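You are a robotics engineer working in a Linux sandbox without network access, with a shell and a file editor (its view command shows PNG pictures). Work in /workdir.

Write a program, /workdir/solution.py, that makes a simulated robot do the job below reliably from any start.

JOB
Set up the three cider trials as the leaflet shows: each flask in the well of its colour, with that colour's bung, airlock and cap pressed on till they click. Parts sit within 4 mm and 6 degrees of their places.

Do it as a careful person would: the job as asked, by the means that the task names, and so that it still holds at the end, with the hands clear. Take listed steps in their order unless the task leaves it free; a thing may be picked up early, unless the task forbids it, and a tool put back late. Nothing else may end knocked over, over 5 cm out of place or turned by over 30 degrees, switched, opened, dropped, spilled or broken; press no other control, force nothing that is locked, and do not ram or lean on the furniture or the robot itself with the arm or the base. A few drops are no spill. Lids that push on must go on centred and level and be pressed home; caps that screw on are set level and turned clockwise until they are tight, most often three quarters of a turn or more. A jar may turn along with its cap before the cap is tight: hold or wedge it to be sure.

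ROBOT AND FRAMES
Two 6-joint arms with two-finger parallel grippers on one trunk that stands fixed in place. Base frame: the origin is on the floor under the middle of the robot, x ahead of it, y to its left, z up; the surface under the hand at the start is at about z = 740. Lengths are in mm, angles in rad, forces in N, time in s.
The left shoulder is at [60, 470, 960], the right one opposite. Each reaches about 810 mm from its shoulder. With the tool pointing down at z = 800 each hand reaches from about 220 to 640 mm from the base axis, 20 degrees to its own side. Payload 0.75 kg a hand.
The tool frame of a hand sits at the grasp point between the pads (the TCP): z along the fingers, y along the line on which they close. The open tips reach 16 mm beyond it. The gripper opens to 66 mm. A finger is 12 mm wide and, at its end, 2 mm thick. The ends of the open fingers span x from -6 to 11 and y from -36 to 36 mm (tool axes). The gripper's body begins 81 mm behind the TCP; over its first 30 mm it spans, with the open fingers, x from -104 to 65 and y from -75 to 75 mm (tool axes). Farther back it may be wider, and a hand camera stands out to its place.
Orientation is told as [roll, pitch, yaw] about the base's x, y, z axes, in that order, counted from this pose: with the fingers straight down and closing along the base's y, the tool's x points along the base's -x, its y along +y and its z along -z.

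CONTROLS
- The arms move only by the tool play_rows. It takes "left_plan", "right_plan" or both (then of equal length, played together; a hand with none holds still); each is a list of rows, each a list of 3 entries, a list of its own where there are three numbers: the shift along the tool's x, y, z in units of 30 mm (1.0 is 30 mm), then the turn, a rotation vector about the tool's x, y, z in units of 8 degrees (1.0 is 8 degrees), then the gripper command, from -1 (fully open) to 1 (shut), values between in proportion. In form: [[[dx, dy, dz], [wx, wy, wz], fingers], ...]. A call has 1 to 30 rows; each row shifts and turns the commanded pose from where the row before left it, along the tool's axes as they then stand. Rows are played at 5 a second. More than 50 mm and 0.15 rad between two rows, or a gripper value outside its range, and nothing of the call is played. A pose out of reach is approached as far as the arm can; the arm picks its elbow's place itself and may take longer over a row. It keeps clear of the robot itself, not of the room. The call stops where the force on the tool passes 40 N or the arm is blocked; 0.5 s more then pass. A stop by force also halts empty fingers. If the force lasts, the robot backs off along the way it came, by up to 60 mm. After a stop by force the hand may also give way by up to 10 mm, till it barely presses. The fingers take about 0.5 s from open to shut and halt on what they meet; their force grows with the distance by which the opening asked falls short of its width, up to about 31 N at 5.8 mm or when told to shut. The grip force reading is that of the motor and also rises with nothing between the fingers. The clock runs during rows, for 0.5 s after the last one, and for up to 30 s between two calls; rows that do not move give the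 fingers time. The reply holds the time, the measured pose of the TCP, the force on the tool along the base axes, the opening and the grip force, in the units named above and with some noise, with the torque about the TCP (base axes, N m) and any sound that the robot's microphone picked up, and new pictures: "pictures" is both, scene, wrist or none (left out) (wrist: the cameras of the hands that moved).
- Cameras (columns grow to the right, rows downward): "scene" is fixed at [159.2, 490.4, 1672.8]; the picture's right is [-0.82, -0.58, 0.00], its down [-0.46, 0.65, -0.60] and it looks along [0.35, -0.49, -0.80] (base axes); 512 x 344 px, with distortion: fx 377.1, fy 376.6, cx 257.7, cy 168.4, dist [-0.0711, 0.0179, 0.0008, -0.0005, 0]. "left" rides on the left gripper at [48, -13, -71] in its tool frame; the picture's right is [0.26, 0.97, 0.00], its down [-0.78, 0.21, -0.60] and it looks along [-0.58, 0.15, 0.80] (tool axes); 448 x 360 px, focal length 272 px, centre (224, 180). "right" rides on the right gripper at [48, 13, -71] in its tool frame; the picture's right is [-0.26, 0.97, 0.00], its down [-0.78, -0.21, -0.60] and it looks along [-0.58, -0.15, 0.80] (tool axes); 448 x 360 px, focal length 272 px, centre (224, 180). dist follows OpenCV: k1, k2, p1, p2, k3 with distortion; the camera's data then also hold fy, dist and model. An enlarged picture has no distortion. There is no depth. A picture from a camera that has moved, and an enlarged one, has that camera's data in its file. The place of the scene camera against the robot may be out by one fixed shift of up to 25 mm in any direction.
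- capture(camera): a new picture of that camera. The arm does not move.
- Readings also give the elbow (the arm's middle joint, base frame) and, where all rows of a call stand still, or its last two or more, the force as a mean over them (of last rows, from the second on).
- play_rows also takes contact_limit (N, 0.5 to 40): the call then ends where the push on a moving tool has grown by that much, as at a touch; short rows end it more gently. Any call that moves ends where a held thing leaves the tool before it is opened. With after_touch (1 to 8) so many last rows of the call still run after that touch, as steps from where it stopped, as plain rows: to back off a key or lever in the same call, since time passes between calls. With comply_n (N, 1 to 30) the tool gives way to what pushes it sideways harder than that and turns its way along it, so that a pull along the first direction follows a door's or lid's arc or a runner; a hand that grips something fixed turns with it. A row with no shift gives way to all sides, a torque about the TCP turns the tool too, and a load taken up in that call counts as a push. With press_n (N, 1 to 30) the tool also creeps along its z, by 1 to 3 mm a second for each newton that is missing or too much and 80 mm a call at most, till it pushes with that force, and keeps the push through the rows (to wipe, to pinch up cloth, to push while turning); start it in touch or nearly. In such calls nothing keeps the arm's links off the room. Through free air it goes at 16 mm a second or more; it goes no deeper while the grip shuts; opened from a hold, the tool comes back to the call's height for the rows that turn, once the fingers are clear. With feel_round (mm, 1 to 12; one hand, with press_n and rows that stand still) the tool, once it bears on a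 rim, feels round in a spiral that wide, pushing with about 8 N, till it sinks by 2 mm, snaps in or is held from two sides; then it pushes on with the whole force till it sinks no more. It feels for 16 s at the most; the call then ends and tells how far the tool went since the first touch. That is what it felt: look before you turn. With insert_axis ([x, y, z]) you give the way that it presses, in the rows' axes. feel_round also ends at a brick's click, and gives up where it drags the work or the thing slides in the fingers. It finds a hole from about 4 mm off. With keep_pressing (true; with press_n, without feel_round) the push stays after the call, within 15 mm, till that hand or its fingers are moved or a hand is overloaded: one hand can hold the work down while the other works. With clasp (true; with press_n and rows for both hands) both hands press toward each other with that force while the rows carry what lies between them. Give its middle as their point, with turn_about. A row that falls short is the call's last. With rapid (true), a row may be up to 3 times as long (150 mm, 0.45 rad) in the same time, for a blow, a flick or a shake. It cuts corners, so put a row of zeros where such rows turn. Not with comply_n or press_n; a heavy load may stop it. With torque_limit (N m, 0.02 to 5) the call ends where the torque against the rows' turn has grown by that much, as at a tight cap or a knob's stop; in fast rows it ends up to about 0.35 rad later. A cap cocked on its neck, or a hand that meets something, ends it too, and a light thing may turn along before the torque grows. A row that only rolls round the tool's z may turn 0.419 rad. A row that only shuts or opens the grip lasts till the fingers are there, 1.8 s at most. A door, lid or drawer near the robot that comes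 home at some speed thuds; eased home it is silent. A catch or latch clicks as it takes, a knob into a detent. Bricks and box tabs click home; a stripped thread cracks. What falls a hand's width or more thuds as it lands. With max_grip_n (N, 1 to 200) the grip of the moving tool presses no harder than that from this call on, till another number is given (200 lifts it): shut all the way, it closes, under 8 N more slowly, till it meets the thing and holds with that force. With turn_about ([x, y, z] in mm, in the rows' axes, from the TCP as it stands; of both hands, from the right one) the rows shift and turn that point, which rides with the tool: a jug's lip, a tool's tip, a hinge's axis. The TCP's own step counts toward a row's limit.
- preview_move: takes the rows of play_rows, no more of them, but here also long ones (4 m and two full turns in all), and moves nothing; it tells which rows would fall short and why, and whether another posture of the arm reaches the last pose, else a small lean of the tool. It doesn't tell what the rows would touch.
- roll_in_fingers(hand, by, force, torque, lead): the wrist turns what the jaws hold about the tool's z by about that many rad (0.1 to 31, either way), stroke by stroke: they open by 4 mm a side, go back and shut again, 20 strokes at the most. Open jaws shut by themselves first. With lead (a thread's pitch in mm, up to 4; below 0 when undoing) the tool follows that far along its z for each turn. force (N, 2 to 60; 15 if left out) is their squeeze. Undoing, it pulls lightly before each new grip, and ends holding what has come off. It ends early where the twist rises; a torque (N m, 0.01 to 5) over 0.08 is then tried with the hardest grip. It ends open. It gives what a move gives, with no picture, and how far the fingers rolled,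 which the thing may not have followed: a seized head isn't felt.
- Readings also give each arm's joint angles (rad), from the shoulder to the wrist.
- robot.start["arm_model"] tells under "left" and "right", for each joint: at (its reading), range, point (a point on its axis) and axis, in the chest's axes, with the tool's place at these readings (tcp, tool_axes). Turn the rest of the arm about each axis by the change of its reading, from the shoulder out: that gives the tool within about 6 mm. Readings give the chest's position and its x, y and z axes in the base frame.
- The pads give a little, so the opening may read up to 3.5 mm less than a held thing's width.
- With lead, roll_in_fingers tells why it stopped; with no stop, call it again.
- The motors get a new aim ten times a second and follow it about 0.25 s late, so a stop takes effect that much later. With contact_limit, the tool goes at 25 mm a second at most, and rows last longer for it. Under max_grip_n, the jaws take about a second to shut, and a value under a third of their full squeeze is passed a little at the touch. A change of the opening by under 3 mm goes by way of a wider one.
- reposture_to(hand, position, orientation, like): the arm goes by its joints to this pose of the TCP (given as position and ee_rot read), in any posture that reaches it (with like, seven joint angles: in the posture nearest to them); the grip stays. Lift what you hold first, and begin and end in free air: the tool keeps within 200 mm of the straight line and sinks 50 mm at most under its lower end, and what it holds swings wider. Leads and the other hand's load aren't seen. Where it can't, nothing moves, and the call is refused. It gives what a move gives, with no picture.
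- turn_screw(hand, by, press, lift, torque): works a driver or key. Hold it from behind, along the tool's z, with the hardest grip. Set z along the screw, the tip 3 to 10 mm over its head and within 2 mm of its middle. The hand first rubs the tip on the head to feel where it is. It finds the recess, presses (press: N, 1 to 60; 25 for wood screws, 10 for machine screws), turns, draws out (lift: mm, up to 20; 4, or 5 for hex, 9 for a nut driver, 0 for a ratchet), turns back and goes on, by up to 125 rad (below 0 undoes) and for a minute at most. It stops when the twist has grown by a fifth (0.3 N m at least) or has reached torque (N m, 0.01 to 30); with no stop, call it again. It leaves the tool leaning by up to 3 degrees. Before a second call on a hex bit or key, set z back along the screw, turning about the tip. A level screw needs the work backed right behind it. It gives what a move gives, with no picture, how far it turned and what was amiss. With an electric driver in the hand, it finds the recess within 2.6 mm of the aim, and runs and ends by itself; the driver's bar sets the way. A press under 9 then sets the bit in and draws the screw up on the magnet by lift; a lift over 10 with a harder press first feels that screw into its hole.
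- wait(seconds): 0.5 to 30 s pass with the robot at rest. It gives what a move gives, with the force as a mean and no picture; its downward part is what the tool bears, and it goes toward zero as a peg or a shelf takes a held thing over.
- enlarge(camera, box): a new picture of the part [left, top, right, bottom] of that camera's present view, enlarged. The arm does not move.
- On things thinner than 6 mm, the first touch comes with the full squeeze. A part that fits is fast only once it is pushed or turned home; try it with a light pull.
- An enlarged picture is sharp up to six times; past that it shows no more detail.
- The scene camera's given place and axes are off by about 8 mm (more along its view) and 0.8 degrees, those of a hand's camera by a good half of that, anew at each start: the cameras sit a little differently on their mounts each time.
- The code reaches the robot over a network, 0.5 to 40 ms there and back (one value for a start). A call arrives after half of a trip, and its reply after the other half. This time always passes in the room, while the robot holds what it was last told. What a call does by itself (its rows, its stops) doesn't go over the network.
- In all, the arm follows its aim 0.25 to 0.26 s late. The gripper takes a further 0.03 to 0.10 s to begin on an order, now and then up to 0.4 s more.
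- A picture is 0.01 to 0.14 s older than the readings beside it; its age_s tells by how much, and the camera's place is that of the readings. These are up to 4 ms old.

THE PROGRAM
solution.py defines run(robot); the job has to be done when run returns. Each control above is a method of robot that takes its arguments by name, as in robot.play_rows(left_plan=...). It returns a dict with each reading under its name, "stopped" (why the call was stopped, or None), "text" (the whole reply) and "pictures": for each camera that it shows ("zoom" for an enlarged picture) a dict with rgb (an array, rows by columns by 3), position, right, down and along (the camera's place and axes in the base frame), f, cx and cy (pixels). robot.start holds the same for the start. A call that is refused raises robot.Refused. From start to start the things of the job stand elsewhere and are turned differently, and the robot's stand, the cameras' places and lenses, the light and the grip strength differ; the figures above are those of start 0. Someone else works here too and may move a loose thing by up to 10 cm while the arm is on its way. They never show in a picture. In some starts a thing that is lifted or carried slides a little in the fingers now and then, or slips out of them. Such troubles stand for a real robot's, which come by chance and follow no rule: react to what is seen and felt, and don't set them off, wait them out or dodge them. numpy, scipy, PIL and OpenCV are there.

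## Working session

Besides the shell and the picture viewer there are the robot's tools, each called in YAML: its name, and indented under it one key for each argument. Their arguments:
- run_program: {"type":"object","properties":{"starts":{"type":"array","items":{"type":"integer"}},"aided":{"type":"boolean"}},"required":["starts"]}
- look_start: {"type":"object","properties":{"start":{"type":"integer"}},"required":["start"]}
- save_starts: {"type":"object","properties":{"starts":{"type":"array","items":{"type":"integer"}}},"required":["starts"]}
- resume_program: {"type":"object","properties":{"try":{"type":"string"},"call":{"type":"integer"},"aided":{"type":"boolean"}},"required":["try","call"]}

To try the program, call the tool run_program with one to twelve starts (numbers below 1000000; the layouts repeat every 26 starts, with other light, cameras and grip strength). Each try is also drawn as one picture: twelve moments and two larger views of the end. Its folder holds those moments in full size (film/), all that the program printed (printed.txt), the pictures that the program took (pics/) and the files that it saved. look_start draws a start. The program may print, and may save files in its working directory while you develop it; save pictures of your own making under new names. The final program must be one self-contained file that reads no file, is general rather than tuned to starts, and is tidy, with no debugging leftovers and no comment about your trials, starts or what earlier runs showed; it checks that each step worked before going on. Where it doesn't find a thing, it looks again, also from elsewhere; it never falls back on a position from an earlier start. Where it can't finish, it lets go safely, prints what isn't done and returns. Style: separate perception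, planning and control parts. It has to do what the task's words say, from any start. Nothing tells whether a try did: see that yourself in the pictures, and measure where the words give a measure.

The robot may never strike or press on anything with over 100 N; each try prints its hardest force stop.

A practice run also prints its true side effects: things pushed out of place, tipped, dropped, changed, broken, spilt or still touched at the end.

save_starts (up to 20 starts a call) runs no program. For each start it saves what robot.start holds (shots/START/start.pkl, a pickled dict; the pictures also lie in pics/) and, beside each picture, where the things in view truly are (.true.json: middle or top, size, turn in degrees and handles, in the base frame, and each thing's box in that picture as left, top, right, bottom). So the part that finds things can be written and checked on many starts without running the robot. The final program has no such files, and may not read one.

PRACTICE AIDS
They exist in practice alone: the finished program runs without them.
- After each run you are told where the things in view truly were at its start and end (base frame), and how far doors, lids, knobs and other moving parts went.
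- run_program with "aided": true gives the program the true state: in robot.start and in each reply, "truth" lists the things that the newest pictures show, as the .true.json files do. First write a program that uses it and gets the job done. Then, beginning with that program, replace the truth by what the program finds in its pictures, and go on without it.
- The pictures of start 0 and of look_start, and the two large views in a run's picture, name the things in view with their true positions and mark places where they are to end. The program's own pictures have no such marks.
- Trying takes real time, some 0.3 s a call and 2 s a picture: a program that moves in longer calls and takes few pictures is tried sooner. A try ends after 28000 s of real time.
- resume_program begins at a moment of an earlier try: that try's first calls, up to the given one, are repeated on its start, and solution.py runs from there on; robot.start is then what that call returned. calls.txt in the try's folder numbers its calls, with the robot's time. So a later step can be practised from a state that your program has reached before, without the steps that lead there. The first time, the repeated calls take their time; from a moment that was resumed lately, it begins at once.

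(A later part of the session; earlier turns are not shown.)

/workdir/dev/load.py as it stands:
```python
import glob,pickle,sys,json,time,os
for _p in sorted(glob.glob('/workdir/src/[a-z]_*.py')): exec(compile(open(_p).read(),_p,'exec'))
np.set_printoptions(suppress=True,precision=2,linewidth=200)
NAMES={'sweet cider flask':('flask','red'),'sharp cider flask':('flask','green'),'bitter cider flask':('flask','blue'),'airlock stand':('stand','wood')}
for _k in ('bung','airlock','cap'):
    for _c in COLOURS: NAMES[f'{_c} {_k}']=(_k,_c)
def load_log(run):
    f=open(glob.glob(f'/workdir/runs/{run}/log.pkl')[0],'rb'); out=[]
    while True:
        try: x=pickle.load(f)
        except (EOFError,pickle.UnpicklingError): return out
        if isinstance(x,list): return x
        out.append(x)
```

```bash
cd /workdir; cat src/d_planning.py
```

```text
# ======================================================================================
# Planning
# ======================================================================================

ROBOT_BODY = [Solid(box((-300, 185), (-700, 700), (600, 838)))] + [
    Solid(box((-60, 150), (y - 90, y + 90), (800, 1030))) for y in (-470, 470)]
STRAY_FLASK = Solid(revolved([(140, 0), (140, SHAPES["flask"].height)]))
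FINGER_GAP = 7.0
EASY_TORQUE, MOST_TORQUE = 10.8, 11.8
TIP_CENTRE = np.array([np.mean(TIP_X), 0, TIP_Z])


class Room:
    """The table and a set of solids to keep clear of."""

    ENOUGH = 60.0

    def __init__(self, solids):
        self.solids = solids
        self.lows = np.array([solid.corners.min(axis=0) for solid in self.solids])
        self.highs = np.array([solid.corners.max(axis=0) for solid in self.solids])

    def gap(self, points, enough=ENOUGH):
        """The least distance of the points from the solids, up to what is enough."""
        lows, highs, least = self.lows - enough, self.highs + enough, enough
        for i in np.nonzero(np.all((lows < points.max(axis=0)) & (highs > points.min(axis=0)), axis=1))[0]:
            near = points[np.all((points > lows[i]) & (points < highs[i]), axis=1)]
            least = self.solids[i].distance(near).min(initial=least)
        return least

    def clearance(self, kinematics, q, opening, load=()):
        """How free an arm is; the farther a part is from the fingertips, the more room it asks for."""
        elbow, wrist, _, tool = kinematics.links(q)
        fingers, body = transform(tool, finger_skin(opening)), transform(tool, BODY_SKIN)
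        gaps = [self.gap(fingers), fingers[:, 2].min() - TABLE + 8,
                self.gap(body) - 4, body[:, 2].min() - TABLE - 4,
                self.gap(np.linspace((elbow + wrist) / 2, wrist, 6), 2 * self.ENOUGH) - FOREARM_RADIUS - 8]
        if len(load):
            carried = transform(tool, load)
            gaps += [self.gap(carried), carried[:, 2].min() - TABLE]
        return min(gaps)


@dataclass(eq=False)
class Grip:
    """The tool's pose in a round thing's frame, up to a spin about the thing's axis.

    The fingers come down at least as far apart as the opening, and shut to between the two widths.
    """
    pose: np.ndarray
    widths: tuple
    opening: float
    cost: float = 0.0
    square: bool = True


def grips_on(width, floor, overshoot, tilts, flips=(0,)):
    """Grips square to the axis, whose fingertips end at the floor's height and reach a little past it."""
    grips = []
    for tilt, flip in itertools.product(np.array(tilts) * DEG, flips):
        axes = leaning(0, tilt) @ turn_z(flip * np.pi)
        tip = np.array([overshoot, 0, np.ptp(TIP_X) / 2]) * np.sin(tilt) + UP * floor
        grips.append(Grip(make_pose(tip - axes @ TIP_CENTRE, axes), (width, width), width + 2 * FINGER_GAP))
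    return grips


GRIPS = {
    "flask": grips_on(36, 104, 12, range(0, 61, 5)),
    "bung": grips_on(34, 19, 7, range(0, 56, 5)),
    "cap": grips_on(39, 3.5, 7, range(0, 56, 5)),
    "airlock": grips_on(32, 44, 9, range(10, 91, 5), flips=(0, 1)),
}

# Where else a part can be held: the height of a point on its axis, how far the fingertips reach past that
# point, the tool's tilts (degrees), the width, the angle of the axis to the pads (degrees), and a cost.
HOLDS = {
    "flask": [],
    "bung": [(24, 5, range(0, 66, 5), 34, 0, 0.5)],
    "cap": [(10, 5, range(0, 66, 5), 39, 0, 0.5)],
    "airlock": [*((height, 4, range(30, 151, 10), 32, 0, 0.5) for height in (39, 49, 60, 70)),
                (21, 4, range(60, 151, 10), 15.6, 0, 1.0),
                (32, -9, range(60, 101, 5), 43, 90, 1.5)],
}


@functools.cache
def makeshift_grips(kind):
    """Grips that only serve to move a part: on any hold, also askew or with one finger close by."""
    skin, grips = np.vstack([solid.surface(3) for solid in SHAPES[kind].body]), []
    for height, depth, tilts, width, angle, cost in HOLDS[kind]:
        for tilt, roll in itertools.product(tilts, range(0, 360, 10)):
            axes = leaning(0, tilt * DEG) @ turn_z(roll * DEG)
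            skew = abs(np.arcsin(min(abs(axes[2, 1]), 1)) / DEG - angle)
            pose = make_pose(UP * height - axes @ (TIP_CENTRE - depth * UP), axes)
            local = transform(inverse(pose), skin)
            between = local[covered(FINGER_END[:, ::2], local[:, ::2], 0.0), 1]
            spare = np.ptp(between) - width
            for gaps in ((6, 6), (1, 7), (7, 1)) if skew < 36 and -2 < spare < 14 else ():
                low, high = between.min() - gaps[0], between.max() + gaps[1]
                price = cost + 0.1 * abs(spare) + (skew / 24) ** 2 + 1.5 * (gaps[0] != gaps[1])
                if high - low < FULL_OPENING and (tilt or roll == 0):
                    grips.append(Grip(shifted(pose, axes[:, 1] * (low + high) / 2), (width, width + max(spare, 0)),
                                      high - low, price, square=False))
    return grips


@dataclass
class Stance:
    """A hand holding a thing at one place, and how wide it can open there."""
    hand: str
    grip: Grip
    pose: np.ndarray
    tool: np.ndarray
    q: np.ndarray
    opening: float
    cost: float


class Site:
    """A place of a thing, with the best stance there for each hand and grip."""

    GOOD_CLEARANCE = 10.0

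    def __init__(self, world, kind, pose, room, grips=None, pressing=False, spins=None, least_clearance=2.0, floor=1.0):
        self.world, self.room, self.least_clearance, self.floor = world, room, least_clearance, TABLE + floor
        self.grips = GRIPS[kind] if grips is None else grips
        if spins is None:
            spins = np.arange(-150, -29, 7.5) if is_lying(pose) else np.arange(0, 360, 7.5)
        self.poses = pose @ make_pose(axes=turn_z(np.array(spins) * DEG))
        self.tools = self.poses @ np.reshape([grip.pose for grip in self.grips], (-1, 1, 4, 4))
        self.rise = 45.0 + (WELL_DEPTH if kind == "flask" else 0)
        common = 3.2 * self.tools[..., 2, 1] ** 2 + 0.5 * (1 - self.tools[..., 2, 2] ** 2) * (1 + pressing)
        common += np.array([grip.cost for grip in self.grips])[:, None]
        self.postures, self.costs, self.stances = {}, {}, {}
        for hand, arm in world.arms.items():
            q, above = arm.posture(self.tools), arm.posture(backed_out(self.tools, self.rise))
            cost = common + arm.kinematics.strain(q, pressing) + 0.5 * np.abs(q - above).max(axis=-1)
            if kind == "flask":
                torque = arm.kinematics.gravity(q, SHAPES[kind].mass)[..., 1]
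                cost += np.where(pressing & (torque > MOST_TORQUE), np.inf, (torque - EASY_TORQUE).clip(0) ** 2)
            self.postures[hand], self.costs[hand] = q, np.nan_to_num(cost, nan=np.inf, posinf=np.inf)

    def bounds(self, hand):
        return self.costs[hand].min(axis=1)

    def stance(self, hand, index):
        if (hand, index) not in self.stances:
            best = None
            for spin in np.argsort(self.costs[hand][index]):
                if self.costs[hand][index, spin] >= (best.cost if best else np.inf):
                    break
                best = cheapest(best, self.tried(hand, index, spin))
            self.stances[hand, index] = best
        return self.stances[hand, index]

    def tried(self, hand, index, spin):
        arm, grip, tool = self.world.arms[hand], self.grips[index], self.tools[index, spin]
        q = self.postures[hand][index, spin]

        def clearance(opening):
            if transform(tool, finger_skin(opening))[:, 2].min() < self.floor:
                return -np.inf
            least = self.room.clearance(arm.kinematics, q, opening)
            for distance in (20, self.rise) if least > self.least_clearance else ():
                above = arm.kinematics.solve(backed_out(tool, distance))
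                least = min(least, self.room.clearance(arm.kinematics, above, opening))
            return least

        least = clearance(grip.opening)
        if least < self.least_clearance:
            return None
        openings = (opening for opening in (FULL_OPENING, min(grip.opening + 8, FULL_OPENING))
                    if clearance(opening) > min(least, self.GOOD_CLEARANCE) - 0.5)
        cost = self.costs[hand][index, spin] + 2 * (max(self.GOOD_CLEARANCE - least, 0) / 8) ** 2
        return Stance(hand, grip, self.poses[spin], tool, q, next(openings, grip.opening), cost)


@dataclass
class Transfer:
    """The stances in which one hand takes a thing and, unless it is to go onto the table, puts it home."""
    take: Stance
    bring: Stance = None

    @property
    def cost(self):
        return self.take.cost + (self.bring.cost if self.bring else 0.0)


def cheapest(*options):
    return min(filter(None, options), key=lambda option: option.cost, default=None)


def transfer_bounds(*sites):
    return sorted((bound, hand, index) for hand in HANDS
                  for index, bound in enumerate(sum(site.bounds(hand) for site in sites)))


def best_transfer(*sites, limit=np.inf):
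    """The best hand and grip for one site, or for two one after the other; None if they cost over the limit."""
    best = None
    for bound, hand, index in transfer_bounds(*sites):
        if bound >= limit:
            break
        stances = list(itertools.takewhile(bool, (site.stance(hand, index) for site in sites)))
        if len(stances) == len(sites) and Transfer(*stances).cost < limit:
            best = Transfer(*stances)
            limit = best.cost
    return best


class Roadmap:
    """Finds a short free path for one arm, through raised postures or, if need be, through random ones."""

    MARGIN = 24.0
    HEIGHTS = (870, 930, 990, 1050, 1110)

    def __init__(self, world, hand, room, goal):
        self.world, self.room, self.arm = world, room, world.arms[hand]
        self.kinematics, self.held, self.load = self.arm.kinematics, world.held_by(hand), world.carried_skin(hand)
        self.nodes, self.legs = [self.kinematics.solve(self.arm.tool()), goal], {}
        self.ends = [(self.kinematics.forward(q)[:3, 3], self.clearance(q)) for q in self.nodes]

    def clearance(self, q):
        return self.room.clearance(self.kinematics, q, self.arm.state.opening, self.load)

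    def is_free(self, q):
        """Near its ends a path may be as tight as they are."""
        position = self.kinematics.forward(q)[:3, 3]
        return self.clearance(q) >= min(self.MARGIN, *(gap - 2 + 0.2 * norm(position - at) for at, gap in self.ends))

    def upright(self, postures):
        """The postures, turned about the tool so that a held flask stands upright."""
        if not self.held or self.held.kind != "flask":
            return postures
        tools, axis = self.kinematics.forward(postures), self.world.local_pose(self.held)[:3, 2]
        for tool in tools:
            tool[:3, :3] = shortest_turn(tool[:3, :3] @ axis, UP) @ tool[:3, :3]
        return self.kinematics.solve(tools)

    def add(self, postures):
        postures = self.upright(np.reshape(postures, (-1, 6)))
        self.nodes += [q for q in postures[self.kinematics.allows(postures)] if self.is_free(q)]

    def raised(self, q):
        """The posture at greater heights, drawn in as far as it must be."""
        tool, inward = self.kinematics.forward(q), -turn_z(q[0])[:, 0] * np.arange(0, 200, 20)[:, None]
        for height in self.HEIGHTS:
            postures = self.arm.posture(shifted(tool, inward + UP * (height - tool[2, 3])))
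            if height > tool[2, 3] + 25:
                yield from postures[np.abs(postures - q).max(axis=1) < 1.3][:1]

    def free_leg(self, a, b):
        """Postures from one to the other by the joints; None if the arm cannot go that way."""
        leg = np.vstack([a, self.upright(np.linspace(a, b, int(self.kinematics.effort(a, b) / 20) + 2)[1:])])
        if self.held and self.held.kind == "flask":
            torques = self.kinematics.gravity(leg, self.held.shape.mass)[:, 1]
            if not (self.kinematics.allows(leg[1:], slack=0.1).all() and np.abs(np.diff(leg, axis=0)).max() < 0.4
                    and torques.max() < max(MOST_TORQUE, torques[0], torques[-1]) + 0.1):
                return None
        return leg if all(map(self.is_free, leg[1:-1])) else None

    def search(self):
        """Tries the shortest path that is left, again and again, till all its legs are free."""
        nodes = np.array(self.nodes)
        lengths = self.kinematics.effort(*np.broadcast_arrays(nodes[:, None], nodes)) + 40
        while True:
            distances, following = dijkstra(lengths.T, indices=1, return_predecessors=True)
            if np.isinf(distances[0]):
                return None
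            node, legs = 0, []
            while node != 1:
                pair = node, following[node]
                if pair not in self.legs:
                    self.legs[pair] = self.free_leg(*nodes[list(pair)])
                if self.legs[pair] is None:
                    lengths[pair] = lengths[pair[::-1]] = np.inf
                    break
                legs.append(self.legs[pair])
                node = pair[1]
            else:
                return legs

    def path(self):
        start, goal = self.nodes
        if np.isnan(self.nodes).any():
            return None
        self.add([q for anchor in (start, (start + goal) / 2, goal) for q in self.raised(anchor)])
        if legs := self.search():
            return legs
        random = np.random.default_rng(0)
        for spread, anchor in itertools.product((0.12, 0.3), (start, (start + goal) / 2, goal)):
            self.add(anchor + random.normal(0, spread, (20, 6)))
        return self.search()


class Planner:
    """Decides, from the world model alone, how things are taken, where they go and how to look."""

    DETOUR_COST, DEAD_END = 3.0, 10.0

    def __init__(self, world):
        self.world = world

    def room(self, without=(), arm=None):
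        """The furniture, the things that no hand holds, and an arm if one is named."""
        solids = ROBOT_BODY + self.world.furniture() + (self.world.arm_solids(arm) if arm else [])
        for thing in self.world.known():
            if thing not in without and (thing.place not in HANDS or thing.place == arm):
                solids += self.world.solids_of(thing)
        for flask in (self.world.things["flask", colour] for colour in COLOURS):
            if not flask.place and flask.last_seen is not None:
                solids.append(STRAY_FLASK.at(make_pose(flask.last_seen)))
        return Room(solids)

    def later_room(self, thing):
        """The room as it may be when the thing's turn has come, with the stacks built that high."""
        solids = ROBOT_BODY + self.world.furniture()
        for neighbour in self.world.known("stand", *STACK):
            if neighbour is not thing:
                level = STACK.index(neighbour.kind) if neighbour.kind in STACK else np.inf
                if level <= STACK.index(thing.kind):
                    solids += self.world.solids_of(neighbour, self.world.seat(neighbour))
                if level >= STACK.index(thing.kind) and neighbour.place == "table":
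                    solids += self.world.solids_of(neighbour)
        return Room(solids)

    # ---- taking things to their places

    def site_of(self, thing, room, **options):
        return Site(self.world, thing.kind, self.world.pose(thing), room, **options)

    def seat_site(self, thing, room):
        return Site(self.world, thing.kind, self.world.seat(thing), room, pressing=True)

    def direct_transfer(self, thing, room):
        """The best way straight to the seat, and whether it is so good that none by the table can be better."""
        seat = self.seat_site(thing, room)
        direct, ideal = best_transfer(self.site_of(thing, room), seat), best_transfer(seat)
        return direct, not ideal or bool(direct) and direct.cost < ideal.cost + self.DETOUR_COST

    def pick_up(self, thing):
        """The easiest way to take a thing, whatever the grip; or None."""
        room = self.room(without=[thing])
        plain = best_transfer(self.site_of(thing, room, grips=[
            grip for grip in GRIPS[thing.kind] if thing.kind not in LYING_KINDS or abs(grip.pose[2, 2]) < 0.7]))
        if plain and plain.cost < 1.5:
            return plain
        site = self.site_of(thing, room, grips=makeshift_grips(thing.kind), least_clearance=-7.0)
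        return best_transfer(site, limit=plain.cost if plain else np.inf) or plain

    def next_transfer(self, thing):
        """The thing's way to its seat, or the first part of a better one by a spot on the table."""
        direct, good = self.direct_transfer(thing, self.room(without=[thing]))
        if good:
            return direct
        first = self.pick_up(thing)
        if first and direct:
            limit = direct.cost - first.cost - 2
            return first if self.best_spot(thing, first.take.hand, first.take.grip, limit) else direct
        return first

    def next_to_move(self, parts):
        """The easiest to take of those parts that would be awkward later, and of those that crowd them."""
        parts = [part for part in parts if part.place == "table" and self.world.things["well", part.colour].place]

        @functools.cache
        def cost(part):
            transfer = self.pick_up(part)
            return transfer.cost if transfer else np.inf

        awkward = [part for part in parts if not self.direct_transfer(part, self.later_room(part))[1]]
        cramped = [transform(self.world.pose(part), part.shape.skin) for part in awkward if cost(part) > 3]
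        crowding = [part for part in parts if any(Room(self.world.solids_of(part)).gap(skin) < 25 for skin in cramped)]
        return min(awkward + crowding, key=cost, default=None)

    def free_spots(self, thing, room):
        """Resting poses on the table in front of the rack and beside it, and how crowded each one is."""
        middle = self.world.pose(self.world.things["well", thing.colour])[:3, 3]
        azimuths = np.arange(0, 2 * np.pi, 30 * DEG) if thing.kind in LYING_KINDS else [0.0]
        step = 50 if thing.kind in LYING_KINDS else 30
        for x, y in itertools.product(np.arange(270, middle[0] + 100, step), np.arange(-480, 481, step)):
            for azimuth in azimuths:
                pose = resting_pose(thing.kind, (x, y), azimuth)
                gap = room.gap(transform(pose, thing.shape.skin))
                if gap > 14:
                    yield pose, max(45 - gap, 0) / 20

    def best_spot(self, thing, hand, grip, limit=np.inf):
        """The stance in which to leave a thing on the table for the best way on to its seat; or None."""
        now, later = self.room(without=[thing]), self.later_room(thing)
        seat, options, best = self.seat_site(thing, later), [], None
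        for pose, crowding in self.free_spots(thing, Room(now.solids + later.solids)):
            spot = Site(self.world, thing.kind, pose, now, [grip], spins=range(0, 360, 10), floor=-5.0)
            if np.isfinite(spot.bounds(hand)[0]):
                again = Site(self.world, thing.kind, pose, later, spins=[-90] if is_lying(pose) else range(0, 360, 15))
                onward = min(transfer_bounds(again, seat)[0][0], self.DEAD_END)
                options.append((crowding + spot.bounds(hand)[0] + onward, crowding, spot, again))
        for bound, crowding, spot, again in sorted(options, key=lambda option: option[0])[:80]:
            if bound < limit - (0.3 if best else 0) and (stance := spot.stance(hand, 0)):
                onward = best_transfer(again, seat, limit=self.DEAD_END)
                cost = crowding + stance.cost + (onward.cost if onward else self.DEAD_END)
                if cost < limit:
                    best, limit = stance, cost
        return best

    def put_away(self, thing):
        """The best stance in which to leave a held thing on the table, as it lies in the fingers; or None."""
        width = self.world.arms[thing.place].state.opening + 2
        grip = Grip(inverse(self.world.local_pose(thing)), (width, width), min(width + 2 * FINGER_GAP, FULL_OPENING))
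        return self.best_spot(thing, thing.place, grip)

    # ---- paths

    def drawn_in(self, flask):
        """Where a hand must first slide a flask that stands too far out for the shoulder to lift it; or None."""
        arm, room = self.world.arms[flask.place], self.room()
        tool, skin = shifted(arm.tool(), 3 * UP), self.world.carried_skin(flask.place)
        inward = azimuth_of(arm.kinematics.shoulder - tool[:3, 3])
        for length, turn in itertools.product(range(0, 161, 10), np.array([0, 25, -25, 50, -50]) * DEG):
            way = shifted(tool, np.outer(np.linspace(0.3, 1, 4) * length, turn_z(inward + turn)[:, 0]))
            if arm.kinematics.gravity(arm.kinematics.solve(way[-1]), flask.shape.mass)[1] < MOST_TORQUE - 0.1:
                if length == 0 or all(room.gap(transform(pose, skin)) > 5 for pose in way):
                    return way[-1] if length else None
        return None

    def route(self, hand, goal):
        """The legs of a free path to the goal, or None."""
        return Roadmap(self.world, hand, self.room(arm=other(hand)), goal).path()

    def parking(self, hand):
        tool = make_pose([330, 500 * SIDE[hand], 1060], leaning(0, 0))
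        return self.world.arms[hand].kinematics.solve(tool)

    def is_clear(self, hand):
        arm = self.world.arms[hand]
        q = arm.kinematics.solve(arm.tool())
        return self.room().clearance(arm.kinematics, q, arm.state.opening, self.world.carried_skin(hand)) > 16

    def in_the_way(self, hand, q, other_arm=None):
        """Whether the other arm is close to this posture of the hand."""
        other_arm = other_arm or Room(self.world.arm_solids(other(hand)))
        elbow, wrist, _, tool = self.world.arms[hand].kinematics.links(q)
        return min(other_arm.gap(transform(tool, OPEN_HAND_SKIN)),
                   other_arm.gap(np.linspace(elbow, wrist, 8), 100) - FOREARM_RADIUS) < 50

    # ---- looking

    def views_of(self, hand, centre, distance):
        """Poses of the tool with the centre in the camera's view, and the lines of sight."""
        azimuth, tilt, flip, aim, length = (values.ravel() for values in np.meshgrid(
            np.arange(0, 360, 15) * DEG, np.arange(-30, 61, 15) * DEG, (0, np.pi),
            np.array([18, 33, 46]) * DEG, distance * np.array([0.85, 1, 1.3, 1.7, 2.2])))
        axes = turn_z(azimuth) @ turn_y(-tilt) @ FINGERS_DOWN @ turn_z(flip)
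        eye = self.world.arms[hand].mount()[:3, 3]
        local = np.column_stack([-np.sin(aim), np.full(len(aim), -eye[1] / 110), np.cos(aim)])
        sight_lines = np.einsum("nij,nj->ni", axes, local) * length[:, None]
        tools = make_pose(centre - sight_lines - axes @ eye, axes)
        reached = np.isfinite(self.world.arms[hand].posture(tools)[:, 0])
        return tools[reached], sight_lines[reached]

    def rough_shares(self, thing, scene, eyes):
        """About how much of a thing the scene lets one see from each eye."""
        marks = np.vstack(thing.shape.marks)
        probes = transform(self.world.pose(thing), marks[np.linspace(0, len(marks) - 1, 9).astype(int)])
        return 1 - np.mean([np.any([solid.hides(probe, eyes, 0) for solid in scene.solids], axis=0)
                            for probe in probes], axis=0)

    def path_to_view(self, hand, things, near=None, across=None, elevations=(15, 75), distance=150):
        """A path to a posture from which the hand's camera sees the things, or None: close to the posture
        near, from about the given distance, and if it can, square to the level direction across."""
        world, arm = self.world, self.world.arms[hand]
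        centre = np.mean([world.mark_centre(thing) for thing in things], axis=0)
        tools, sight_lines = self.views_of(hand, centre, distance)
        postures, lengths = arm.posture(tools), np.linalg.norm(sight_lines, axis=1)
        elevation = np.arcsin(-sight_lines[:, 2] / lengths) / DEG
        cost = 0.3 * np.abs(postures - (arm.state.q if near is None else near)) @ [2, 2, 2, 1, 1, 0.7]
        cost += 0.3 * arm.kinematics.strain(postures, False) + 0.7 * lengths / distance
        cost += np.maximum(elevations[0] - elevation, elevation - elevations[1]).clip(0) / 8
        if across is not None:
            cost += 5 * (sight_lines @ across / lengths) ** 2

        def with_shares(cost, shares):
            return cost + 5 * np.sum(np.maximum(0.9 - np.array(shares), 0), axis=0)

        scenes = [world.scene_for(thing, hand) for thing in things]
        hopes = with_shares(cost, [self.rough_shares(*pair, centre - sight_lines) for pair in zip(things, scenes)])
        room, other_arm = self.room(), Room(world.arm_solids(other(hand)))
        free = (i for i in np.argsort(hopes) if not self.in_the_way(hand, postures[i], other_arm)
                and room.clearance(arm.kinematics, postures[i], arm.state.opening) > 18)
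        views = []
        for i in itertools.islice(free, 120):
            shares = [world.share_in_sight(thing, hand, tools[i], scene=scene) for thing, scene in zip(things, scenes)]
            if min(shares) > 0.35:
                views.append((with_shares(cost[i], shares), i))
            if len(views) > 20:
                break
        paths = (self.route(hand, postures[i]) for _, i in sorted(views)[:8])
        return next(filter(None, paths), None)

    def window(self, hand, points):
        """The part of the camera's view to enlarge for these points, or None if that gains little."""
        arm = self.world.arms[hand]
        pixels = arm.lens.project(arm.camera(), points).clip(0, arm.lens.size)
        half = max((np.ptp(pixels, axis=0) / arm.lens.size).max(), 1 / 6) * arm.lens.size / 2
        if half[0] > 0.35 * arm.lens.size[0]:
            return None
        middle = ((pixels.min(axis=0) + pixels.max(axis=0)) / 2).clip(half, arm.lens.size - half)
        return [int(round(value)) for value in (*(middle - half), *(middle + half))]


class Search:
    """Chooses views of the table by the chance that they show the things that are missing."""

    CELLS = box(np.arange(215, 800, 25), np.arange(-675, 676, 25), (TABLE + 20,))

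    def __init__(self, planner, things):
        self.planner, self.world = planner, planner.world
        self.chances = {}
        for thing in things:
            chance = np.ones(len(self.CELLS))
            if thing.base is not None:
                chance += 100 * np.exp(-0.5 * (np.linalg.norm(self.CELLS - thing.last_seen, axis=1) / 90) ** 2)
            self.chances[thing] = np.outer((0, 1) if thing.kind == "flask" else (1, 0.2), chance / chance.sum())
        self.views = []
        for hand, arm in self.world.arms.items():
            for x, y, z, turn, tilt in itertools.product(
                    range(240, 561, 80), range(-20, 621, 80), (1000, 1060), (-50, -25, 0, 25, 50), (-15, 5, 25)):
                position = np.array([x, y * SIDE[hand], z])
                azimuth = azimuth_of(position - arm.kinematics.shoulder) + turn * DEG
                tool = make_pose(position, leaning(azimuth, tilt * DEG))
                q = arm.posture(tool)
                if arm.kinematics.strain(q, False) < 1.2:
                    self.views.append((hand, q, self.quality(hand, tool, [])))

    def quality(self, hand, tool, solids):
        """How well each cell is seen from above, as small parts need, and from the side, as flasks do."""
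        arm = self.world.arms[hand]
        camera = tool @ arm.mount()
        eye = camera[:3, 3]
        seen = arm.lens.contains(arm.lens.project(camera, self.CELLS), 25)
        for solid in finger_solids(tool, FULL_OPENING) + solids:
            seen[seen] = ~solid.hides(eye, self.CELLS[seen], 4)
        distance = np.linalg.norm(self.CELLS - eye, axis=1)
        steepness = (eye[2] - self.CELLS[:, 2]) / distance
        return seen * np.array([np.clip((620 - distance) / 200, 0, 1) * (steepness > 0.55),
                                np.clip((800 - distance) / 250, 0, 1) * np.clip((0.82 - steepness) / 0.1, 0, 1)])

    def next_view(self, hands):
        """The hand and the posture that promise most, or None when little is left to see."""
        chance = sum(chance for thing, chance in self.chances.items() if not thing.place)
        count = sum(not thing.place for thing in self.chances)

        def promise(hand, q, quality):
            return (chance * quality).sum() / count / (1 + 0.12 * np.abs(q - self.world.arms[hand].state.q).sum())

        room, options = self.planner.room(), []
        for hand, q, _ in sorted((view for view in self.views if view[0] in hands), key=lambda v: -promise(*v))[:40]:
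            kinematics = self.world.arms[hand].kinematics
            if room.clearance(kinematics, q, FULL_OPENING) > 25:
                options.append((hand, q, self.quality(hand, kinematics.forward(q), room.solids[len(ROBOT_BODY):])))
        best = max(options, key=lambda option: promise(*option), default=None)
        if best is None or promise(*best) < 0.004:
            return None
        self.views = [view for view in self.views if view[1] is not best[1]]
        for chance in self.chances.values():
            chance *= 1 - 0.75 * best[2]
        return best[:2]
```

```bash
cd /workdir; cat dev/rec.py dev/full.py dev/early.py dev/nud.py dev/build.py; ls runs
```

```text
import pickle, time
np.set_printoptions(suppress=True,precision=2,linewidth=200)
class Recorder:
    def __init__(s,robot):
        s._r=robot; s.start=robot.start; s.Refused=robot.Refused; s.log=[]; s.truth={}; s.f=open('log.pkl','wb'); s.add('start',{},robot.start); s.log[0]=('start',{},robot.start)
    def add(s,name,k,r):
        for t in r.get('truth') or []: s.truth[t['name']]=t
        pickle.dump((name,k,r),s.f); s.f.flush(); s.log.append((name,None,None)); s.last=r if 'left_position' in r else s.last
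    def __getattr__(s,name):
        def f(**k):
            r=getattr(s._r,name)(**k); s.add(name,k,r); return r
        return f
    def save(s): s.f.close()
NAMES={'sweet cider flask':('flask','red'),'sharp cider flask':('flask','green'),'bitter cider flask':('flask','blue'),'airlock stand':('stand','wood')}
for _k in ('bung','airlock','cap'):
    for _c in COLOURS: NAMES[f'{_c} {_k}']=(_k,_c)
def note(*a):
    print(*a,file=open('notes.txt','a'))
def errors(world,truth):
    out=[]
    for n,t in truth.items():
        if n not in NAMES: continue
        th=world.things[NAMES[n]]
        if not th.place: out.append(f'{th}:MISSING'); continue
        P=world.pose(th); c=transform(P,UP*th.shape.height/2); e=c-t['centre']; s=f'{th.colour[0]}{th.kind[0]}:{norm(e):.0f}'
        if th.kind=='airlock' and t['tilt']>45: s+=f'@{(azimuth_of(P[:3,2])/DEG-t["yaw"]+180)%180-90:.0f}'
        out.append(s)
    return ' '.join(out)
def freeze(o):
    "plain-data snapshot of a world"
    w=o
    return dict(x=w.estimate.x.copy(),cov=w.estimate.cov.copy(),leaflet=None if w.leaflet is None else w.leaflet.corners,
        things={k:{a:b for a,b in vars(t).items()} for k,t in w.things.items()},
        arms={h:dict(gains=a.gains,state=dict(vars(a.state))) for h,a in w.arms.items()})
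def thaw(w,d):
    w.estimate.x,w.estimate.cov=d['x'].copy(),d['cov'].copy(); w.leaflet=None if d['leaflet'] is None else Solid(d['leaflet'])
    for k,t in d['things'].items(): vars(w.things[k]).update(t)
    for h,a in d['arms'].items(): w.arms[h].gains=a['gains']; w.arms[h].state=ArmState(**a['state'])
    return w
def rel_err(world,truth,thing):
    "estimated and true offset of a thing's middle from its support's"
    def name(t): return next((n for n,k in NAMES.items() if k==(t.kind,t.colour)),None)
    def mid(t): return transform(world.pose(t),UP*t.shape.height/2)
    s=world.support(thing); t=truth.get(name(thing)); u=truth.get(name(s))
    out=f'{thing}: est-true {mid(thing)-t["centre"]} tilt est {angle_between(world.pose(thing)[:3,2],UP)/DEG:.1f} true {t["tilt"]} over seat {world.pose(thing)[:3,3]-world.seat(thing)[:3,3]}' if t else ''
    if t and u: out+=f' true rel {np.array(t["centre"])-u["centre"]} est rel {mid(thing)-mid(s)}'
    return out
def checkpoint(sk,robot,name,**extra):
    pickle.dump(dict(world=freeze(sk.world),arms={h:(a.aim,a.fingers,a.borne) for h,a in sk.arms.items()},start=vars(robot).get('first') or robot.log[0][2],**extra),open(f'cp_{name}.pkl','wb'))
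    note('CHECKPOINT',name,'after call',len(robot.log)-1)
def trace(cls,name,fmt):
    f=getattr(cls,name)
    def g(s,*a,**k):
        r=f(s,*a,**k); note(f'[{len(REC.log)-1}]',fmt(s,r,*a,**k)); return r
    setattr(cls,name,g)
def off(s,goal):
    T=s.model.tool(); return f'{T[:3,3]-goal[:3,3]} {rotation_vector(T@inverse(goal))/DEG}'
def F(s): return np.array(REC.last[s.hand+'_force'])
trace(Arm,'slide',lambda s,r,goal,push=None:f'slide {s.hand} off {off(s,goal)} F {F(s)} push {push}')
trace(Arm,'travel',lambda s,r,ps,**k:f'travel {s.hand} n={len(ps)} to {s.model.tool()[:3,3].round()} z {s.model.tool()[:3,2]} off {off(s,s.kinematics.forward(ps[-1][-1]))}')
trace(Arm,'set_opening',lambda s,r,o,**k:f'open {s.hand} {o:.0f} -> {s.opening}')
trace(Arm,'relax',lambda s,r:f'relax {s.hand} F {F(s)}')
_nudge=Arm.nudge
def _n(s,point,shift,tol):
    a=transform(s.model.tool(),point); _nudge(s,point,shift,tol); note(f'[{len(REC.log)-1}] nudge {s.hand} {shift} miss {transform(s.model.tool(),point)-a-shift} F {F(s)}')
Arm.nudge=_n
trace(Skills,'look_closely',lambda s,r,h,ts,**k:f'close {h} '+' | '.join(f'{t}={v}' for t,v in r.items())+'  '+(rel_err(s.world,REC.truth,ts[0]) if ts[0].place and ts[0].kind in STACK and s.world.support(ts[0]).place else ''))
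trace(Skills,'look_around',lambda s,r,h:f'around {h} '+' '.join(f'{t.colour[0]}{t.kind[0]}{"+" if v else "-"}' for t,v in r.items() if v is not None))
def resume(robot,path):
    cp=pickle.load(open(path,'rb'))
    now=robot.start; robot.first=cp['start']; robot.start=cp['start']
    sk=Skills(robot); thaw(sk.world,cp['world'])
    for h,(lag,f,*b) in cp['arms'].items(): sk.arms[h].aim,sk.arms[h].fingers,sk.arms[h].borne=lag,f,(b or [0.0])[0]
    robot.start=now; sk.robot.read(now)
    return sk,cp
def said(r):
    "the reply's text without the routine readings"
    return ' / '.join(l for l in r['text'].split('\n') if not any(l.startswith(p) for p in ('left_','right_','chest','clock')))[:400]
import traceback
def wrap(cls,name,before=None,after=None):
    f=getattr(cls,name)
    def g(s,*a,**k):
        if before: before(s,*a,**k)
        try: r=f(s,*a,**k)
        except Setback as e:
            if not getattr(e,'noted',0): note(f'[{len(REC.log)-1}] SETBACK in {name}:',e); e.noted=1; STAT.append(f'{len(REC.log)-1}:{e}')
            raise
        if after: after(s,r,*a,**k)
        return r
    setattr(cls,name,g)
STAT=[]
def _inst(s,t):
    note(f'=== install {t} t={time.time()-T0:.0f}s'); checkpoint(s.skills,REC,f'{len(REC.log)-1}_{t.colour}_{t.kind}')
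wrap(Job,'install',_inst); wrap(Job,'bring_forward',lambda s,t:(note(f'=== forward {t} t={time.time()-T0:.0f}s'),checkpoint(s.skills,REC,f'{len(REC.log)-1}_fw_{t.colour}_{t.kind}'))); wrap(Skills,'set_down',lambda s,t,st:(note(f'set_down {t} at {st.pose[:3,3].round()}'),STAT.append(f'relay {t.colour[0]}{t.kind[0]}')))
wrap(Skills,'survey',None,lambda s,r:(note('survey',sum(n in('capture','enlarge') for n,_,_ in REC.log),f'{time.time()-T0:.0f}s',errors(s.world,REC.truth),s.world.leaflet is not None),checkpoint(s,REC,'survey')))
wrap(Skills,'take',lambda s,t,st:note(f'take {t} {st.hand} cost {st.cost:.2f} widths {np.array(st.grip.widths)} sq {st.grip.square} q {st.q} open {st.opening:.0f} at {st.pose[:3,3].round()} z {st.tool[:3,2]}'))
wrap(Skills,'put_home',lambda s,t,st:note(f'put_home {t} cost {st.cost:.2f} open {st.opening:.0f} z {st.tool[:3,2]}'))
wrap(Skills,'press',None,lambda s,r,t:(note(f'press {t} {r} {s.world.off_seat(t)}'),r or STAT.append(f'{len(REC.log)-1}:noclick {t}')))
trace(Robot,'call',lambda s,r,c,**k:'') if 0 else None
_call=Robot.call
def _c(s,c,**k):
    r=_call(s,c,**k)
    if r.get('heard') or r.get('stopped'): note(f'[{len(REC.log)-1}] heard {r.get("heard")} stopped {r.get("stopped")}')
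    return r
Robot.call=_c
_run=run
def run(robot):
    global REC,T0
    REC=robot=Recorder(robot); T0=time.time()
    try: _run(robot)
    except Exception: note(traceback.format_exc()); STAT.append('CRASH')
    finally:
        print(f'{time.time()-T0:.0f}s',len(robot.log),'calls;',' | '.join(x[:48] for x in STAT)[:900])
        note(f'END {time.time()-T0:.0f}s cpu {time.process_time():.0f}s',len(robot.log),'calls;',' | '.join(STAT)); robot.save()
Job.install=lambda s,t:None
Job.finish=lambda s:None
exec(open('/workdir/dev/load.py').read())
np.set_printoptions(precision=0,formatter={'float':lambda v:f'{v:5.0f}'})
run,h,lo,hi=sys.argv[1],sys.argv[2],int(sys.argv[3]),int(sys.argv[4])
log=load_log(run); st=log[0][2]; k=Kinematics(st['arm_model'][h],np.array(st['chest position'])); q=k.solve(read_pose(st,h)); T=k.forward(q-Arm.OWN_SAG*k.gravity(q,0))
for i,(name,a,r) in enumerate(log):
    if h+'_position' not in r: continue
    q0=q; q=k.solve(read_pose(r,h))
    if name=='play_rows' and h+'_plan' in a:
        T0=T
        for d,w,g in a[h+'_plan']: T=T@make_pose(np.array(d)*30,rotation(np.array(w)*8*DEG))
        c0,c=k.solve(T0),k.solve(T); fr=Arm.FRICTION+Arm.FRICTION_PER_TORQUE*np.abs(k.gravity(q,0))
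        if lo<=i<=hi: print(i,len(a[h+'_plan']),'dT',T[:3,3]-T0[:3,3],'dP',k.forward(q)[:3,3]-k.forward(q0)[:3,3],'dc',(c-c0)*1e3,'dq',(q-q0)*1e3,'lag',(c-q+Arm.OWN_SAG*k.gravity(q,0))*1e3, 'fr',fr[:3]*1e3 if i==lo else '')
import sys,glob
parts=sorted(glob.glob('/workdir/src/[a-z]_*.py'))+[f'/workdir/dev/{n}.py' for n in sys.argv[1:]]
open('/workdir/solution.py','w').write('\n\n'.join(open(p).read().strip('\n')+'\n' for p in parts))
002_start1
004_start14
005_start0
006_start0
007_start0
007_start12
007_start13
007_start16
007_start17
007_start2
007_start20
007_start23
007_start3
007_start5
007_start8
007_start9
008_start14
009_start14
010_start14
011_start14
012_start14
013_start1
013_start14
013_start4
013_start7
014_start14
015_start14
016_start14
017_start14
018_start14
019_start0
019_start16
019_start2
019_start9
```

```bash
cd /workdir; cat dev/load.py; sed -n 1,200p runs/019_start16/notes.txt | cut -c1-220 | tail -75
```

```text
import glob,pickle,sys,json,time,os
for _p in sorted(glob.glob('/workdir/src/[a-z]_*.py')): exec(compile(open(_p).read(),_p,'exec'))
np.set_printoptions(suppress=True,precision=2,linewidth=200)
NAMES={'sweet cider flask':('flask','red'),'sharp cider flask':('flask','green'),'bitter cider flask':('flask','blue'),'airlock stand':('stand','wood')}
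for _k in ('bung','airlock','cap'):
    for _c in COLOURS: NAMES[f'{_c} {_k}']=(_k,_c)
def load_log(run):
    f=open(glob.glob(f'/workdir/runs/{run}/log.pkl')[0],'rb'); out=[]
    while True:
        try: x=pickle.load(f)
        except (EOFError,pickle.UnpicklingError): return out
        if isinstance(x,list): return x
        out.append(x)
[53] open right 66 -> 66.1
=== forward green bung t=160s
CHECKPOINT 53_fw_green_bung after call 53
[54] travel left n=2 to [522.  10. 837.] z [ 0.   -0.51 -0.86] off [ 0.76 -2.31  8.99] [-0.79 -0.45 -0.38]
[55] around left gw- rw+ bw- gf+ bf+ gb+ ba+
[56] close left green bung=True  green bung: est-true [-3.77 -2.6   0.77] tilt est 0.0 true 0 over seat [  36.01  186.43 -126.06] true rel [-136.  581.  -51.] est rel [-130.48  582.75  -50.09]
take green bung left cost 0.72 widths [34 34] sq True q [-0.65  1.18  0.7  -0.7   0.92  1.25] open 48 at [525. -16. 740.] z [ 0.   -0.64 -0.77]
[57] open left 48 -> 48.0
[58] travel left n=1 to [525. -14. 814.] z [-0.   -0.64 -0.77] off [-0.35  0.42 -2.39] [ 0.41  0.18 -0.08]
[60] slide left off [-0.8  -0.27 -2.87] [-0.29 -0.01 -0.06] F [-0.4  0.5  0. ] push None
[62] nudge left [  0.65  -0.01 -11.45] miss [-1.4   0.75 -2.15] F [-5.1  3.5  2. ]
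[63] nudge left [ 1.4  -0.75  2.15] miss [-0.04 -0.35 -0.25] F [-5.1  4.4  1.6]
[64] open left 0 -> 32.4
[65] slide left off [-0.31 -0.08  2.29] [-0.22  0.26  0.08] F [ 7.  -5.3 -1. ] push None
set_down green bung at [ 270. -210.  740.]
[66] travel right n=1 to [ 326. -497. 1059.] z [-0.  0. -1.] off [-4.39  2.73 -0.9 ] [0.17 0.12 0.22]
[67] travel left n=2 to [ 270. -206.  812.] z [-0.   -0.64 -0.77] off [ 0.37  3.19 -4.31] [0.6  0.07 0.03]
[68] close left green bung=True  green bung: est-true [-5.42 -1.2   2.57] tilt est 0.3 true 1 over seat [-218.72   -5.13  -91.27] true rel [-389.  388.  -18.] est rel [-385.15  391.29  -15.27]
[69] slide left off [ 1.53  1.1  -3.76] [ 0.24 -0.09  0.05] F [-2.8  6.9  0.9] push None
[70] slide left off [ 2.15 -2.37  5.35] [-0.24 -0.35 -0.1 ] F [-2.2  9.9  8.4] push 1.6962
[71] relax left F [-1.5  3.2 -0.1]
[72] open left 66 -> 65.8
[73] slide left off [-0.96 -1.73  0.83] [-0.02 -0.07  0.12] F [ 0.8 -2.9 -1.2] push None
[74] open left 66 -> 65.8
=== forward red airlock t=206s
CHECKPOINT 74_fw_red_airlock after call 74
[75] travel left n=2 to [680. 117. 811.] z [ 0.68 -0.18 -0.71] off [ 0.56 -2.52 -1.74] [-0.02 -0.07  0.04]
[76] around left ra+
[77] close left red airlock=True  red airlock: est-true [-3.7  -4.19 -0.81] tilt est 90.5 true 90 over seat [ 213.84  223.11 -125.26] true rel [ 239. -133.    2.] est rel [ 235.75 -136.36    0.75]
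take red airlock left cost 2.11 widths [43.   44.71] sq False q [-0.6   1.19  0.72  0.34  0.48 -0.45] open 66 at [705. 131. 755.] z [ 0.66 -0.26 -0.71]
[78] open left 66 -> 65.8
[79] travel left n=2 to [671.  88. 809.] z [ 0.65 -0.26 -0.71] off [-0.07  1.62 -5.94] [ 0.36  0.26 -0.26]
[81] slide left off [-1.81  0.1  -6.1 ] [0.37 0.4  0.21] F [-5.7  4.9  1.8] push None
[83] nudge left [ 2.48 -0.44 -8.1 ] miss [-1.95 -2.41 -4.68] F [-5.3  3.5  2.9]
[84] nudge left [1.95 2.41 4.68] miss [-2.19 -3.38 -2.87] F [-1.9  0.5 -0.5]
[85] nudge left [2.19 3.38 2.87] miss [2.65 0.86 1.15] F [-4.8  3.5  0.3]
[86] nudge left [-2.65 -0.86 -1.15] miss [3.93 1.41 3.8 ] F [-3.2  3.   1. ]
[87] nudge left [-3.93 -1.41 -3.8 ] miss [ 1.38 -0.69  2.27] F [ 4.1 -3.2 -2.6]
[88] open left 0 -> 0.2
[89] open left 66 -> 65.9
[89] SETBACK in take: the fingers shut to 0 mm and not on the red airlock
[90] slide left off [ 0.91  0.95 -2.54] [-0.05  0.25  0.49] F [ 7.1 -5.3 -1.7] push None
=== forward red airlock t=233s
CHECKPOINT 90_fw_red_airlock after call 90
[91] travel left n=2 to [678. 116. 809.] z [ 0.68 -0.19 -0.71] off [-2.91 -2.73 -2.12] [ 0.08  0.17 -0.47]
[92] around left ra-
[93] close left red airlock=False  red airlock: est-true [-182.25 -148.52   -1.01] tilt est 89.9 true 90 over seat [ 214.39  222.85 -125.84] true rel [418.  11.   2.] est rel [ 236.   -136.55    0.56]
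[95] travel left n=1 to [561. 300. 996.] z [ 0.15 -0.39 -0.91] off [ 0.89  0.19 -3.61] [ 0.1   0.21 -0.23]
[96] around left gf+ ra+ rc+ ws+
=== forward blue airlock t=260s
CHECKPOINT 96_fw_blue_airlock after call 96
[97] travel right n=1 to [569. -83. 828.] z [ 0.19  0.19 -0.96] off [-1.63 -2.57  3.75] [ 0.29 -0.19 -0.38]
[98] around right ra+ ba+
[99] close right blue airlock=True  blue airlock: est-true [-4.14 -3.28 -0.1 ] tilt est 90.4 true 90 over seat [  86.59  219.51 -125.04] true rel [ 302. -154.    2.] est rel [ 299.68 -157.17    1.24]
take blue airlock right cost 2.29 widths [15.6 15.6] sq False q [ 0.54  1.12  0.79  0.47  0.89 -0.74] open 28 at [574. -93. 756.] z [ 0.13  0.49 -0.86]
[100] open right 28 -> 28.1
[101] travel right n=1 to [591. -76. 808.] z [ 0.14  0.49 -0.86] off [1.45 2.65 0.6 ] [-0.07 -0.13 -0.26]
[103] slide right off [-1.   -0.38 -9.83] [-0.05  0.67  0.23] F [-0.6 -0.8  1.6] push None
[105] nudge right [-0.11  1.24 -4.58] miss [ 0.21 -2.26 -2.28] F [1.4 0.6 1.1]
[106] nudge right [-0.21  2.26  2.28] miss [-1.68 -3.08 -6.38] F [-4.9 -4.   2.1]
[107] nudge right [1.68 3.08 6.38] miss [-2.94 -0.86 -2.88] F [-6.4 -4.1  1.1]
[108] nudge right [2.94 0.86 2.88] miss [-1.43  0.54 -1.18] F [-6.8 -4.6  1. ]
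[109] nudge right [ 1.43 -0.54  1.18] miss [-1.34  0.76 -2.26] F [-0.8 -0.3  1.5]
[110] open right 0 -> 14.6
[111] slide right off [-1.36 -0.59 -5.59] [ 0.07  0.28 -0.13] F [ 3.2  2.6 -3.1] push None
set_down blue airlock at [ 470. -430.  756.]
[113] travel right n=3 to [ 482. -447.  804.] z [ 0.25 -0.42 -0.87] off [ 1.46 -0.63 -0.88] [-0.2   0.05  0.25]
[114] close right blue airlock=True  blue airlock: est-true [-11.1    2.45   3.91] tilt est 91.6 true 90 over seat [ -16.23 -114.71  -83.22] true rel [ 206. -561.   39.] est rel [ 196.72 -558.47   42.25]
[115] slide right off [ 1.13 -0.68  0.74] [-0.19 -0.09  0.02] F [0.9 0.4 1.5] push None
[116] slide right off [-0.31 -1.23  4.22] [-0.33 -0.37 -0.46] F [-2.9  0.3 11.7] push 1.6962
[117] relax right F [-0.9 -0.4  1.3]
[118] open right 39 -> 38.5
[119] slide right off [-1.04 -0.36 -0.81] [-0.18  0.21 -0.05] F [ 1.5  0.9 -2.3] push None
[120] open right 66 -> 66.0
END 315s cpu 57s 121 calls; relay bc | relay gb | 89:the fingers shut to 0 mm and not on the red airlock | relay ba
```

```bash
cd /workdir; python dev/nud.py 019_start16 left 1 95 | cut -c1-230; python dev/nud.py 019_start16 right 74 95 | cut -c1-230
```

```text
1 1 dT [    0     0     0] dP [    0    -0     0] dc [    0     0     0     0     0     0] dq [   -0    -1     1     1    -3    -1] lag [    0     1    -1    -1     3     1] fr [    5    12     6]
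2 13 dT [  -11   400    73] dP [   -9   396    79] dc [ 1038  -669   575     4    85  1036] dq [ 1024  -674   573     4    85  1025] lag [   15    -7     0    -1     3    11] fr 
5 6 dT [   -8  -120     1] dP [   -9  -114     1] dc [ -445   188  -166    -1   240  -114] dq [ -424   181  -162    -1   240   -99] lag [   -8     4    -7    -2     3    -5] fr 
7 10 dT [  -83  -242   -61] dP [  -80  -243   -61] dc [ -750   124    44     1  -515    -8] dq [ -747   126    39    -1  -517   -10] lag [  -11     6    -2     1     6    -3] fr 
9 9 dT [  163  -160    10] dP [  156  -163     2] dc [  115   547  -767     0  -145     9] dq [   97   561  -780    -0  -121    10] lag [    7     2    12     1   -17    -4] fr 
11 13 dT [   76   405    59] dP [   81   406    55] dc [  717  -163    15   101   810   418] dq [  721  -156    37   105   791   410] lag [    3    -8   -11    -4     0     4] fr 
13 14 dT [ -157  -407   -55] dP [ -155  -404   -50] dc [ -825   320  -370  -136  -269    27] dq [ -817   316  -397  -137  -252    30] lag [   -5     1    17    -0   -16     1] fr 
15 11 dT [  241   243    -9] dP [  238   238   -13] dc [  627    28   -22   -10     7   -10] dq [  614    28    -9    -7    -7   -11] lag [    8     1     4    -3    -2     3] fr 
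29 21 dT [ -244   164    -5] dP [ -241   166     5] dc [ -159 -1147  1615   471  -511 -1733] dq [ -152 -1144  1607   466  -512 -1736] lag [   -1   -20     8    -5     1     5] fr 
31 3 dT [    3   -82     5] dP [   -0   -80     2] dc [ -210   115  -112    -5   -31    35] dq [ -214   108   -98    -2   -32    26] lag [    3   -10    -7    -9     2    14] fr 
33 15 dT [  -81   -81     1] dP [  -80   -83     4] dc [   42  -108    96  -746  -171  2004] dq [   39  -106    84  -747  -169  2017] lag [    6   -14     5     2     0     1] fr 
54 14 dT [  290  -206  -157] dP [  287  -206  -162] dc [  134  1415 -1500  -167   130   352] dq [  131  1416 -1507  -164   133   348] lag [    5    13     7     4    -1     3] fr 
57 1 dT [    0     0     0] dP [    0     0    -1] dc [    0     0     0     0     0     0] dq [    0     1     0     2     0     2] lag [    5    12     7     2    -1     1] fr 
58 3 dT [    6   -27   -16] dP [    3   -25   -23] dc [    6    76   -26  -201  -108   125] dq [    5    79   -18  -190  -105   115] lag [    6    10    -0    -7    -5    11] fr 
60 3 dT [   -1     0   -29] dP [   -0    -1   -27] dc [    0    45     9   -26   -39    38] dq [    0    41    14   -38   -50    52] lag [    6    14    -6     4     6    -3] fr 
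62 4 dT [   -1    -3   -11] dP [   -1     1   -14] dc [   -5    26   -15    -4   -11     4] dq [   -0    30   -17     1    -2     0] lag [    1    11    -4    -1    -3     1] fr 
63 2 dT [   -0    -1     2] dP [    1    -1     2] dc [   -1     0    -8     4     5    -7] dq [    0     2   -10    -0     2    -1] lag [   -0     9    -2     3     0    -5] fr 
64 1 dT [    0     0     0] dP [    0    -0     0] dc [    0     0     0     0     0     0] dq [    0     0     0    -2    -3    -3] lag [   -1     9    -2     5     3    -2] fr 
65 7 dT [    1    -1    62] dP [   -1     0    48] dc [   -0  -109    15    28    52   -58] dq [    1   -87    14    27    58   -57] lag [   -2   -14    -1     6    -3    -3] fr 
67 17 dT [ -258  -194   -31] dP [ -253  -192   -14] dc [ -556    57   -25   314  -277  -627] dq [ -552    23   -10   309  -279  -621] lag [   -5    24   -17     5     2    -8] fr 
69 6 dT [    0    -4   -25] dP [    1    -2   -29] dc [   -4    66   -50     5   -16     6] dq [   -2    71   -49     4   -16     2] lag [   -6    19   -18     6     1    -4] fr 
70 2 dT [   -2     1   -17] dP [    0    -3    -4] dc [   -2    28    -3    -4   -12    10] dq [   -1    24   -34     2     2    -1] lag [   -8    23    13     0   -13     6] fr 
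71 2 dT [    6    -4    18] dP [    1    -2     2] dc [    6   -13   -27     7    16   -11] dq [    0     9   -26    10    13    -7] lag [   -2     1    12    -2   -11     2] fr 
72 1 dT [    0     0     0] dP [   -1    -0     1] dc [    0     0     0     0     0     0] dq [    0     1    -4    -5     4    -1] lag [   -3    -0    16     3   -15     3] fr 
73 7 dT [   -2    -3    62] dP [   -1    -1    46] dc [   -4   -85   -29    32    87   -46] dq [   -4   -69   -15    35    77   -48] lag [   -2   -15     2    -1    -5     4] fr 
74 1 dT [    0     0     0] dP [   -0    -0     0] dc [    0     0     0     0     0     0] dq [   -0    -1     1     0     0    -0] lag [   -2   -15     1    -1    -5     5] fr 
75 27 dT [  409   345   -40] dP [  406   336   -18] dc [  636   -49   260   771  -259  2005] dq [  629   -68   238   763  -252  2006] lag [    5     3    23    -1   -11     4] fr 
78 1 dT [    0     0     0] dP [   -0     0    -1] dc [    0     0     0     0     0     0] dq [   -0     1    -1     1     1    -1] lag [    5     2    24    -2   -13     5] fr 
79 27 dT [  -11   -37    -1] dP [   -9   -29    -2] dc [  -32    38   -75  -144     1 -2939] dq [  -20    29   -56  -144    -6 -2924] lag [   -6    12     5    -0    -6   -10] fr 
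81 3 dT [    0    -2   -23] dP [   -2    -2   -28] dc [   -1    46    -9    10   -44   -22] dq [   -3    52   -10    19   -37   -34] lag [   -4     6     6   -10   -13     1] fr 
83 3 dT [   -0    -2   -14] dP [    1    -3   -13] dc [   -3    35   -22    11   -11   -14] dq [   -2    36   -27     6   -14    -9] lag [   -5     5    10    -5   -10    -3] fr 
84 3 dT [    6     5     8] dP [   -0    -1     2] dc [   13    -2   -24   -32    21    41] dq [    2     1   -14   -33    17    37] lag [    7     2    -0    -4    -5     0] fr 
85 2 dT [    3     3     4] dP [    5     4     4] dc [    7    -2   -10   -15     9    20] dq [   11    -0   -13   -23     7    27] lag [    3     1     3     3    -3    -7] fr 
86 2 dT [   -3    -5     3] dP [    1     0     3] dc [  -10    -4    -2    10     9   -15] dq [   -0     2   -13     7    15    -8] lag [   -7    -5    14     7    -9   -15] fr 
87 3 dT [   -2    -2     2] dP [   -2    -2    -2] dc [   -5    -8     8     7     0    -9] dq [   -6    -2     9    13    -4   -15] lag [   -6   -10    13     1    -5    -9] fr 
88 1 dT [    0     0     0] dP [   -0    -3     4] dc [    0     0     0     0     0     0] dq [   -2    -4    -3    -9     1     1] lag [   -3    -6    16    10    -6   -10] fr 
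89 1 dT [    0     0     0] dP [    0     2    -1] dc [    0     0     0     0     0     0] dq [   -0     0     0    16     6   -10] lag [   -3    -7    16    -6   -12    -0] fr 
90 7 dT [   -1     2    53] dP [    0     1    43] dc [    1   -97    17   -25    71    31] dq [    1   -76     5   -28    72    28] lag [   -3   -27    28    -3   -14     3] fr 
91 27 dT [    7    38   -34] dP [    5    30   -12] dc [   31     0   109   169   -53  2920] dq [   20   -39   126   163   -62  2923] lag [    7    12    10     2    -6    -0] fr 
94 17 dT [  -37   121   100] dP [  -34   122    86] dc [  199  -358   221  -425   374  -737] dq [  202  -330   219  -416   366  -727] lag [    5   -19    12    -4     2   -10] fr 
95 16 dT [  -93    61    95] dP [  -88    60   102] dc [  193  -315   208  -411   362  -711] dq [  189  -320   207  -406   360  -715] lag [    8   -19    13    -2     2    -7] fr 
```

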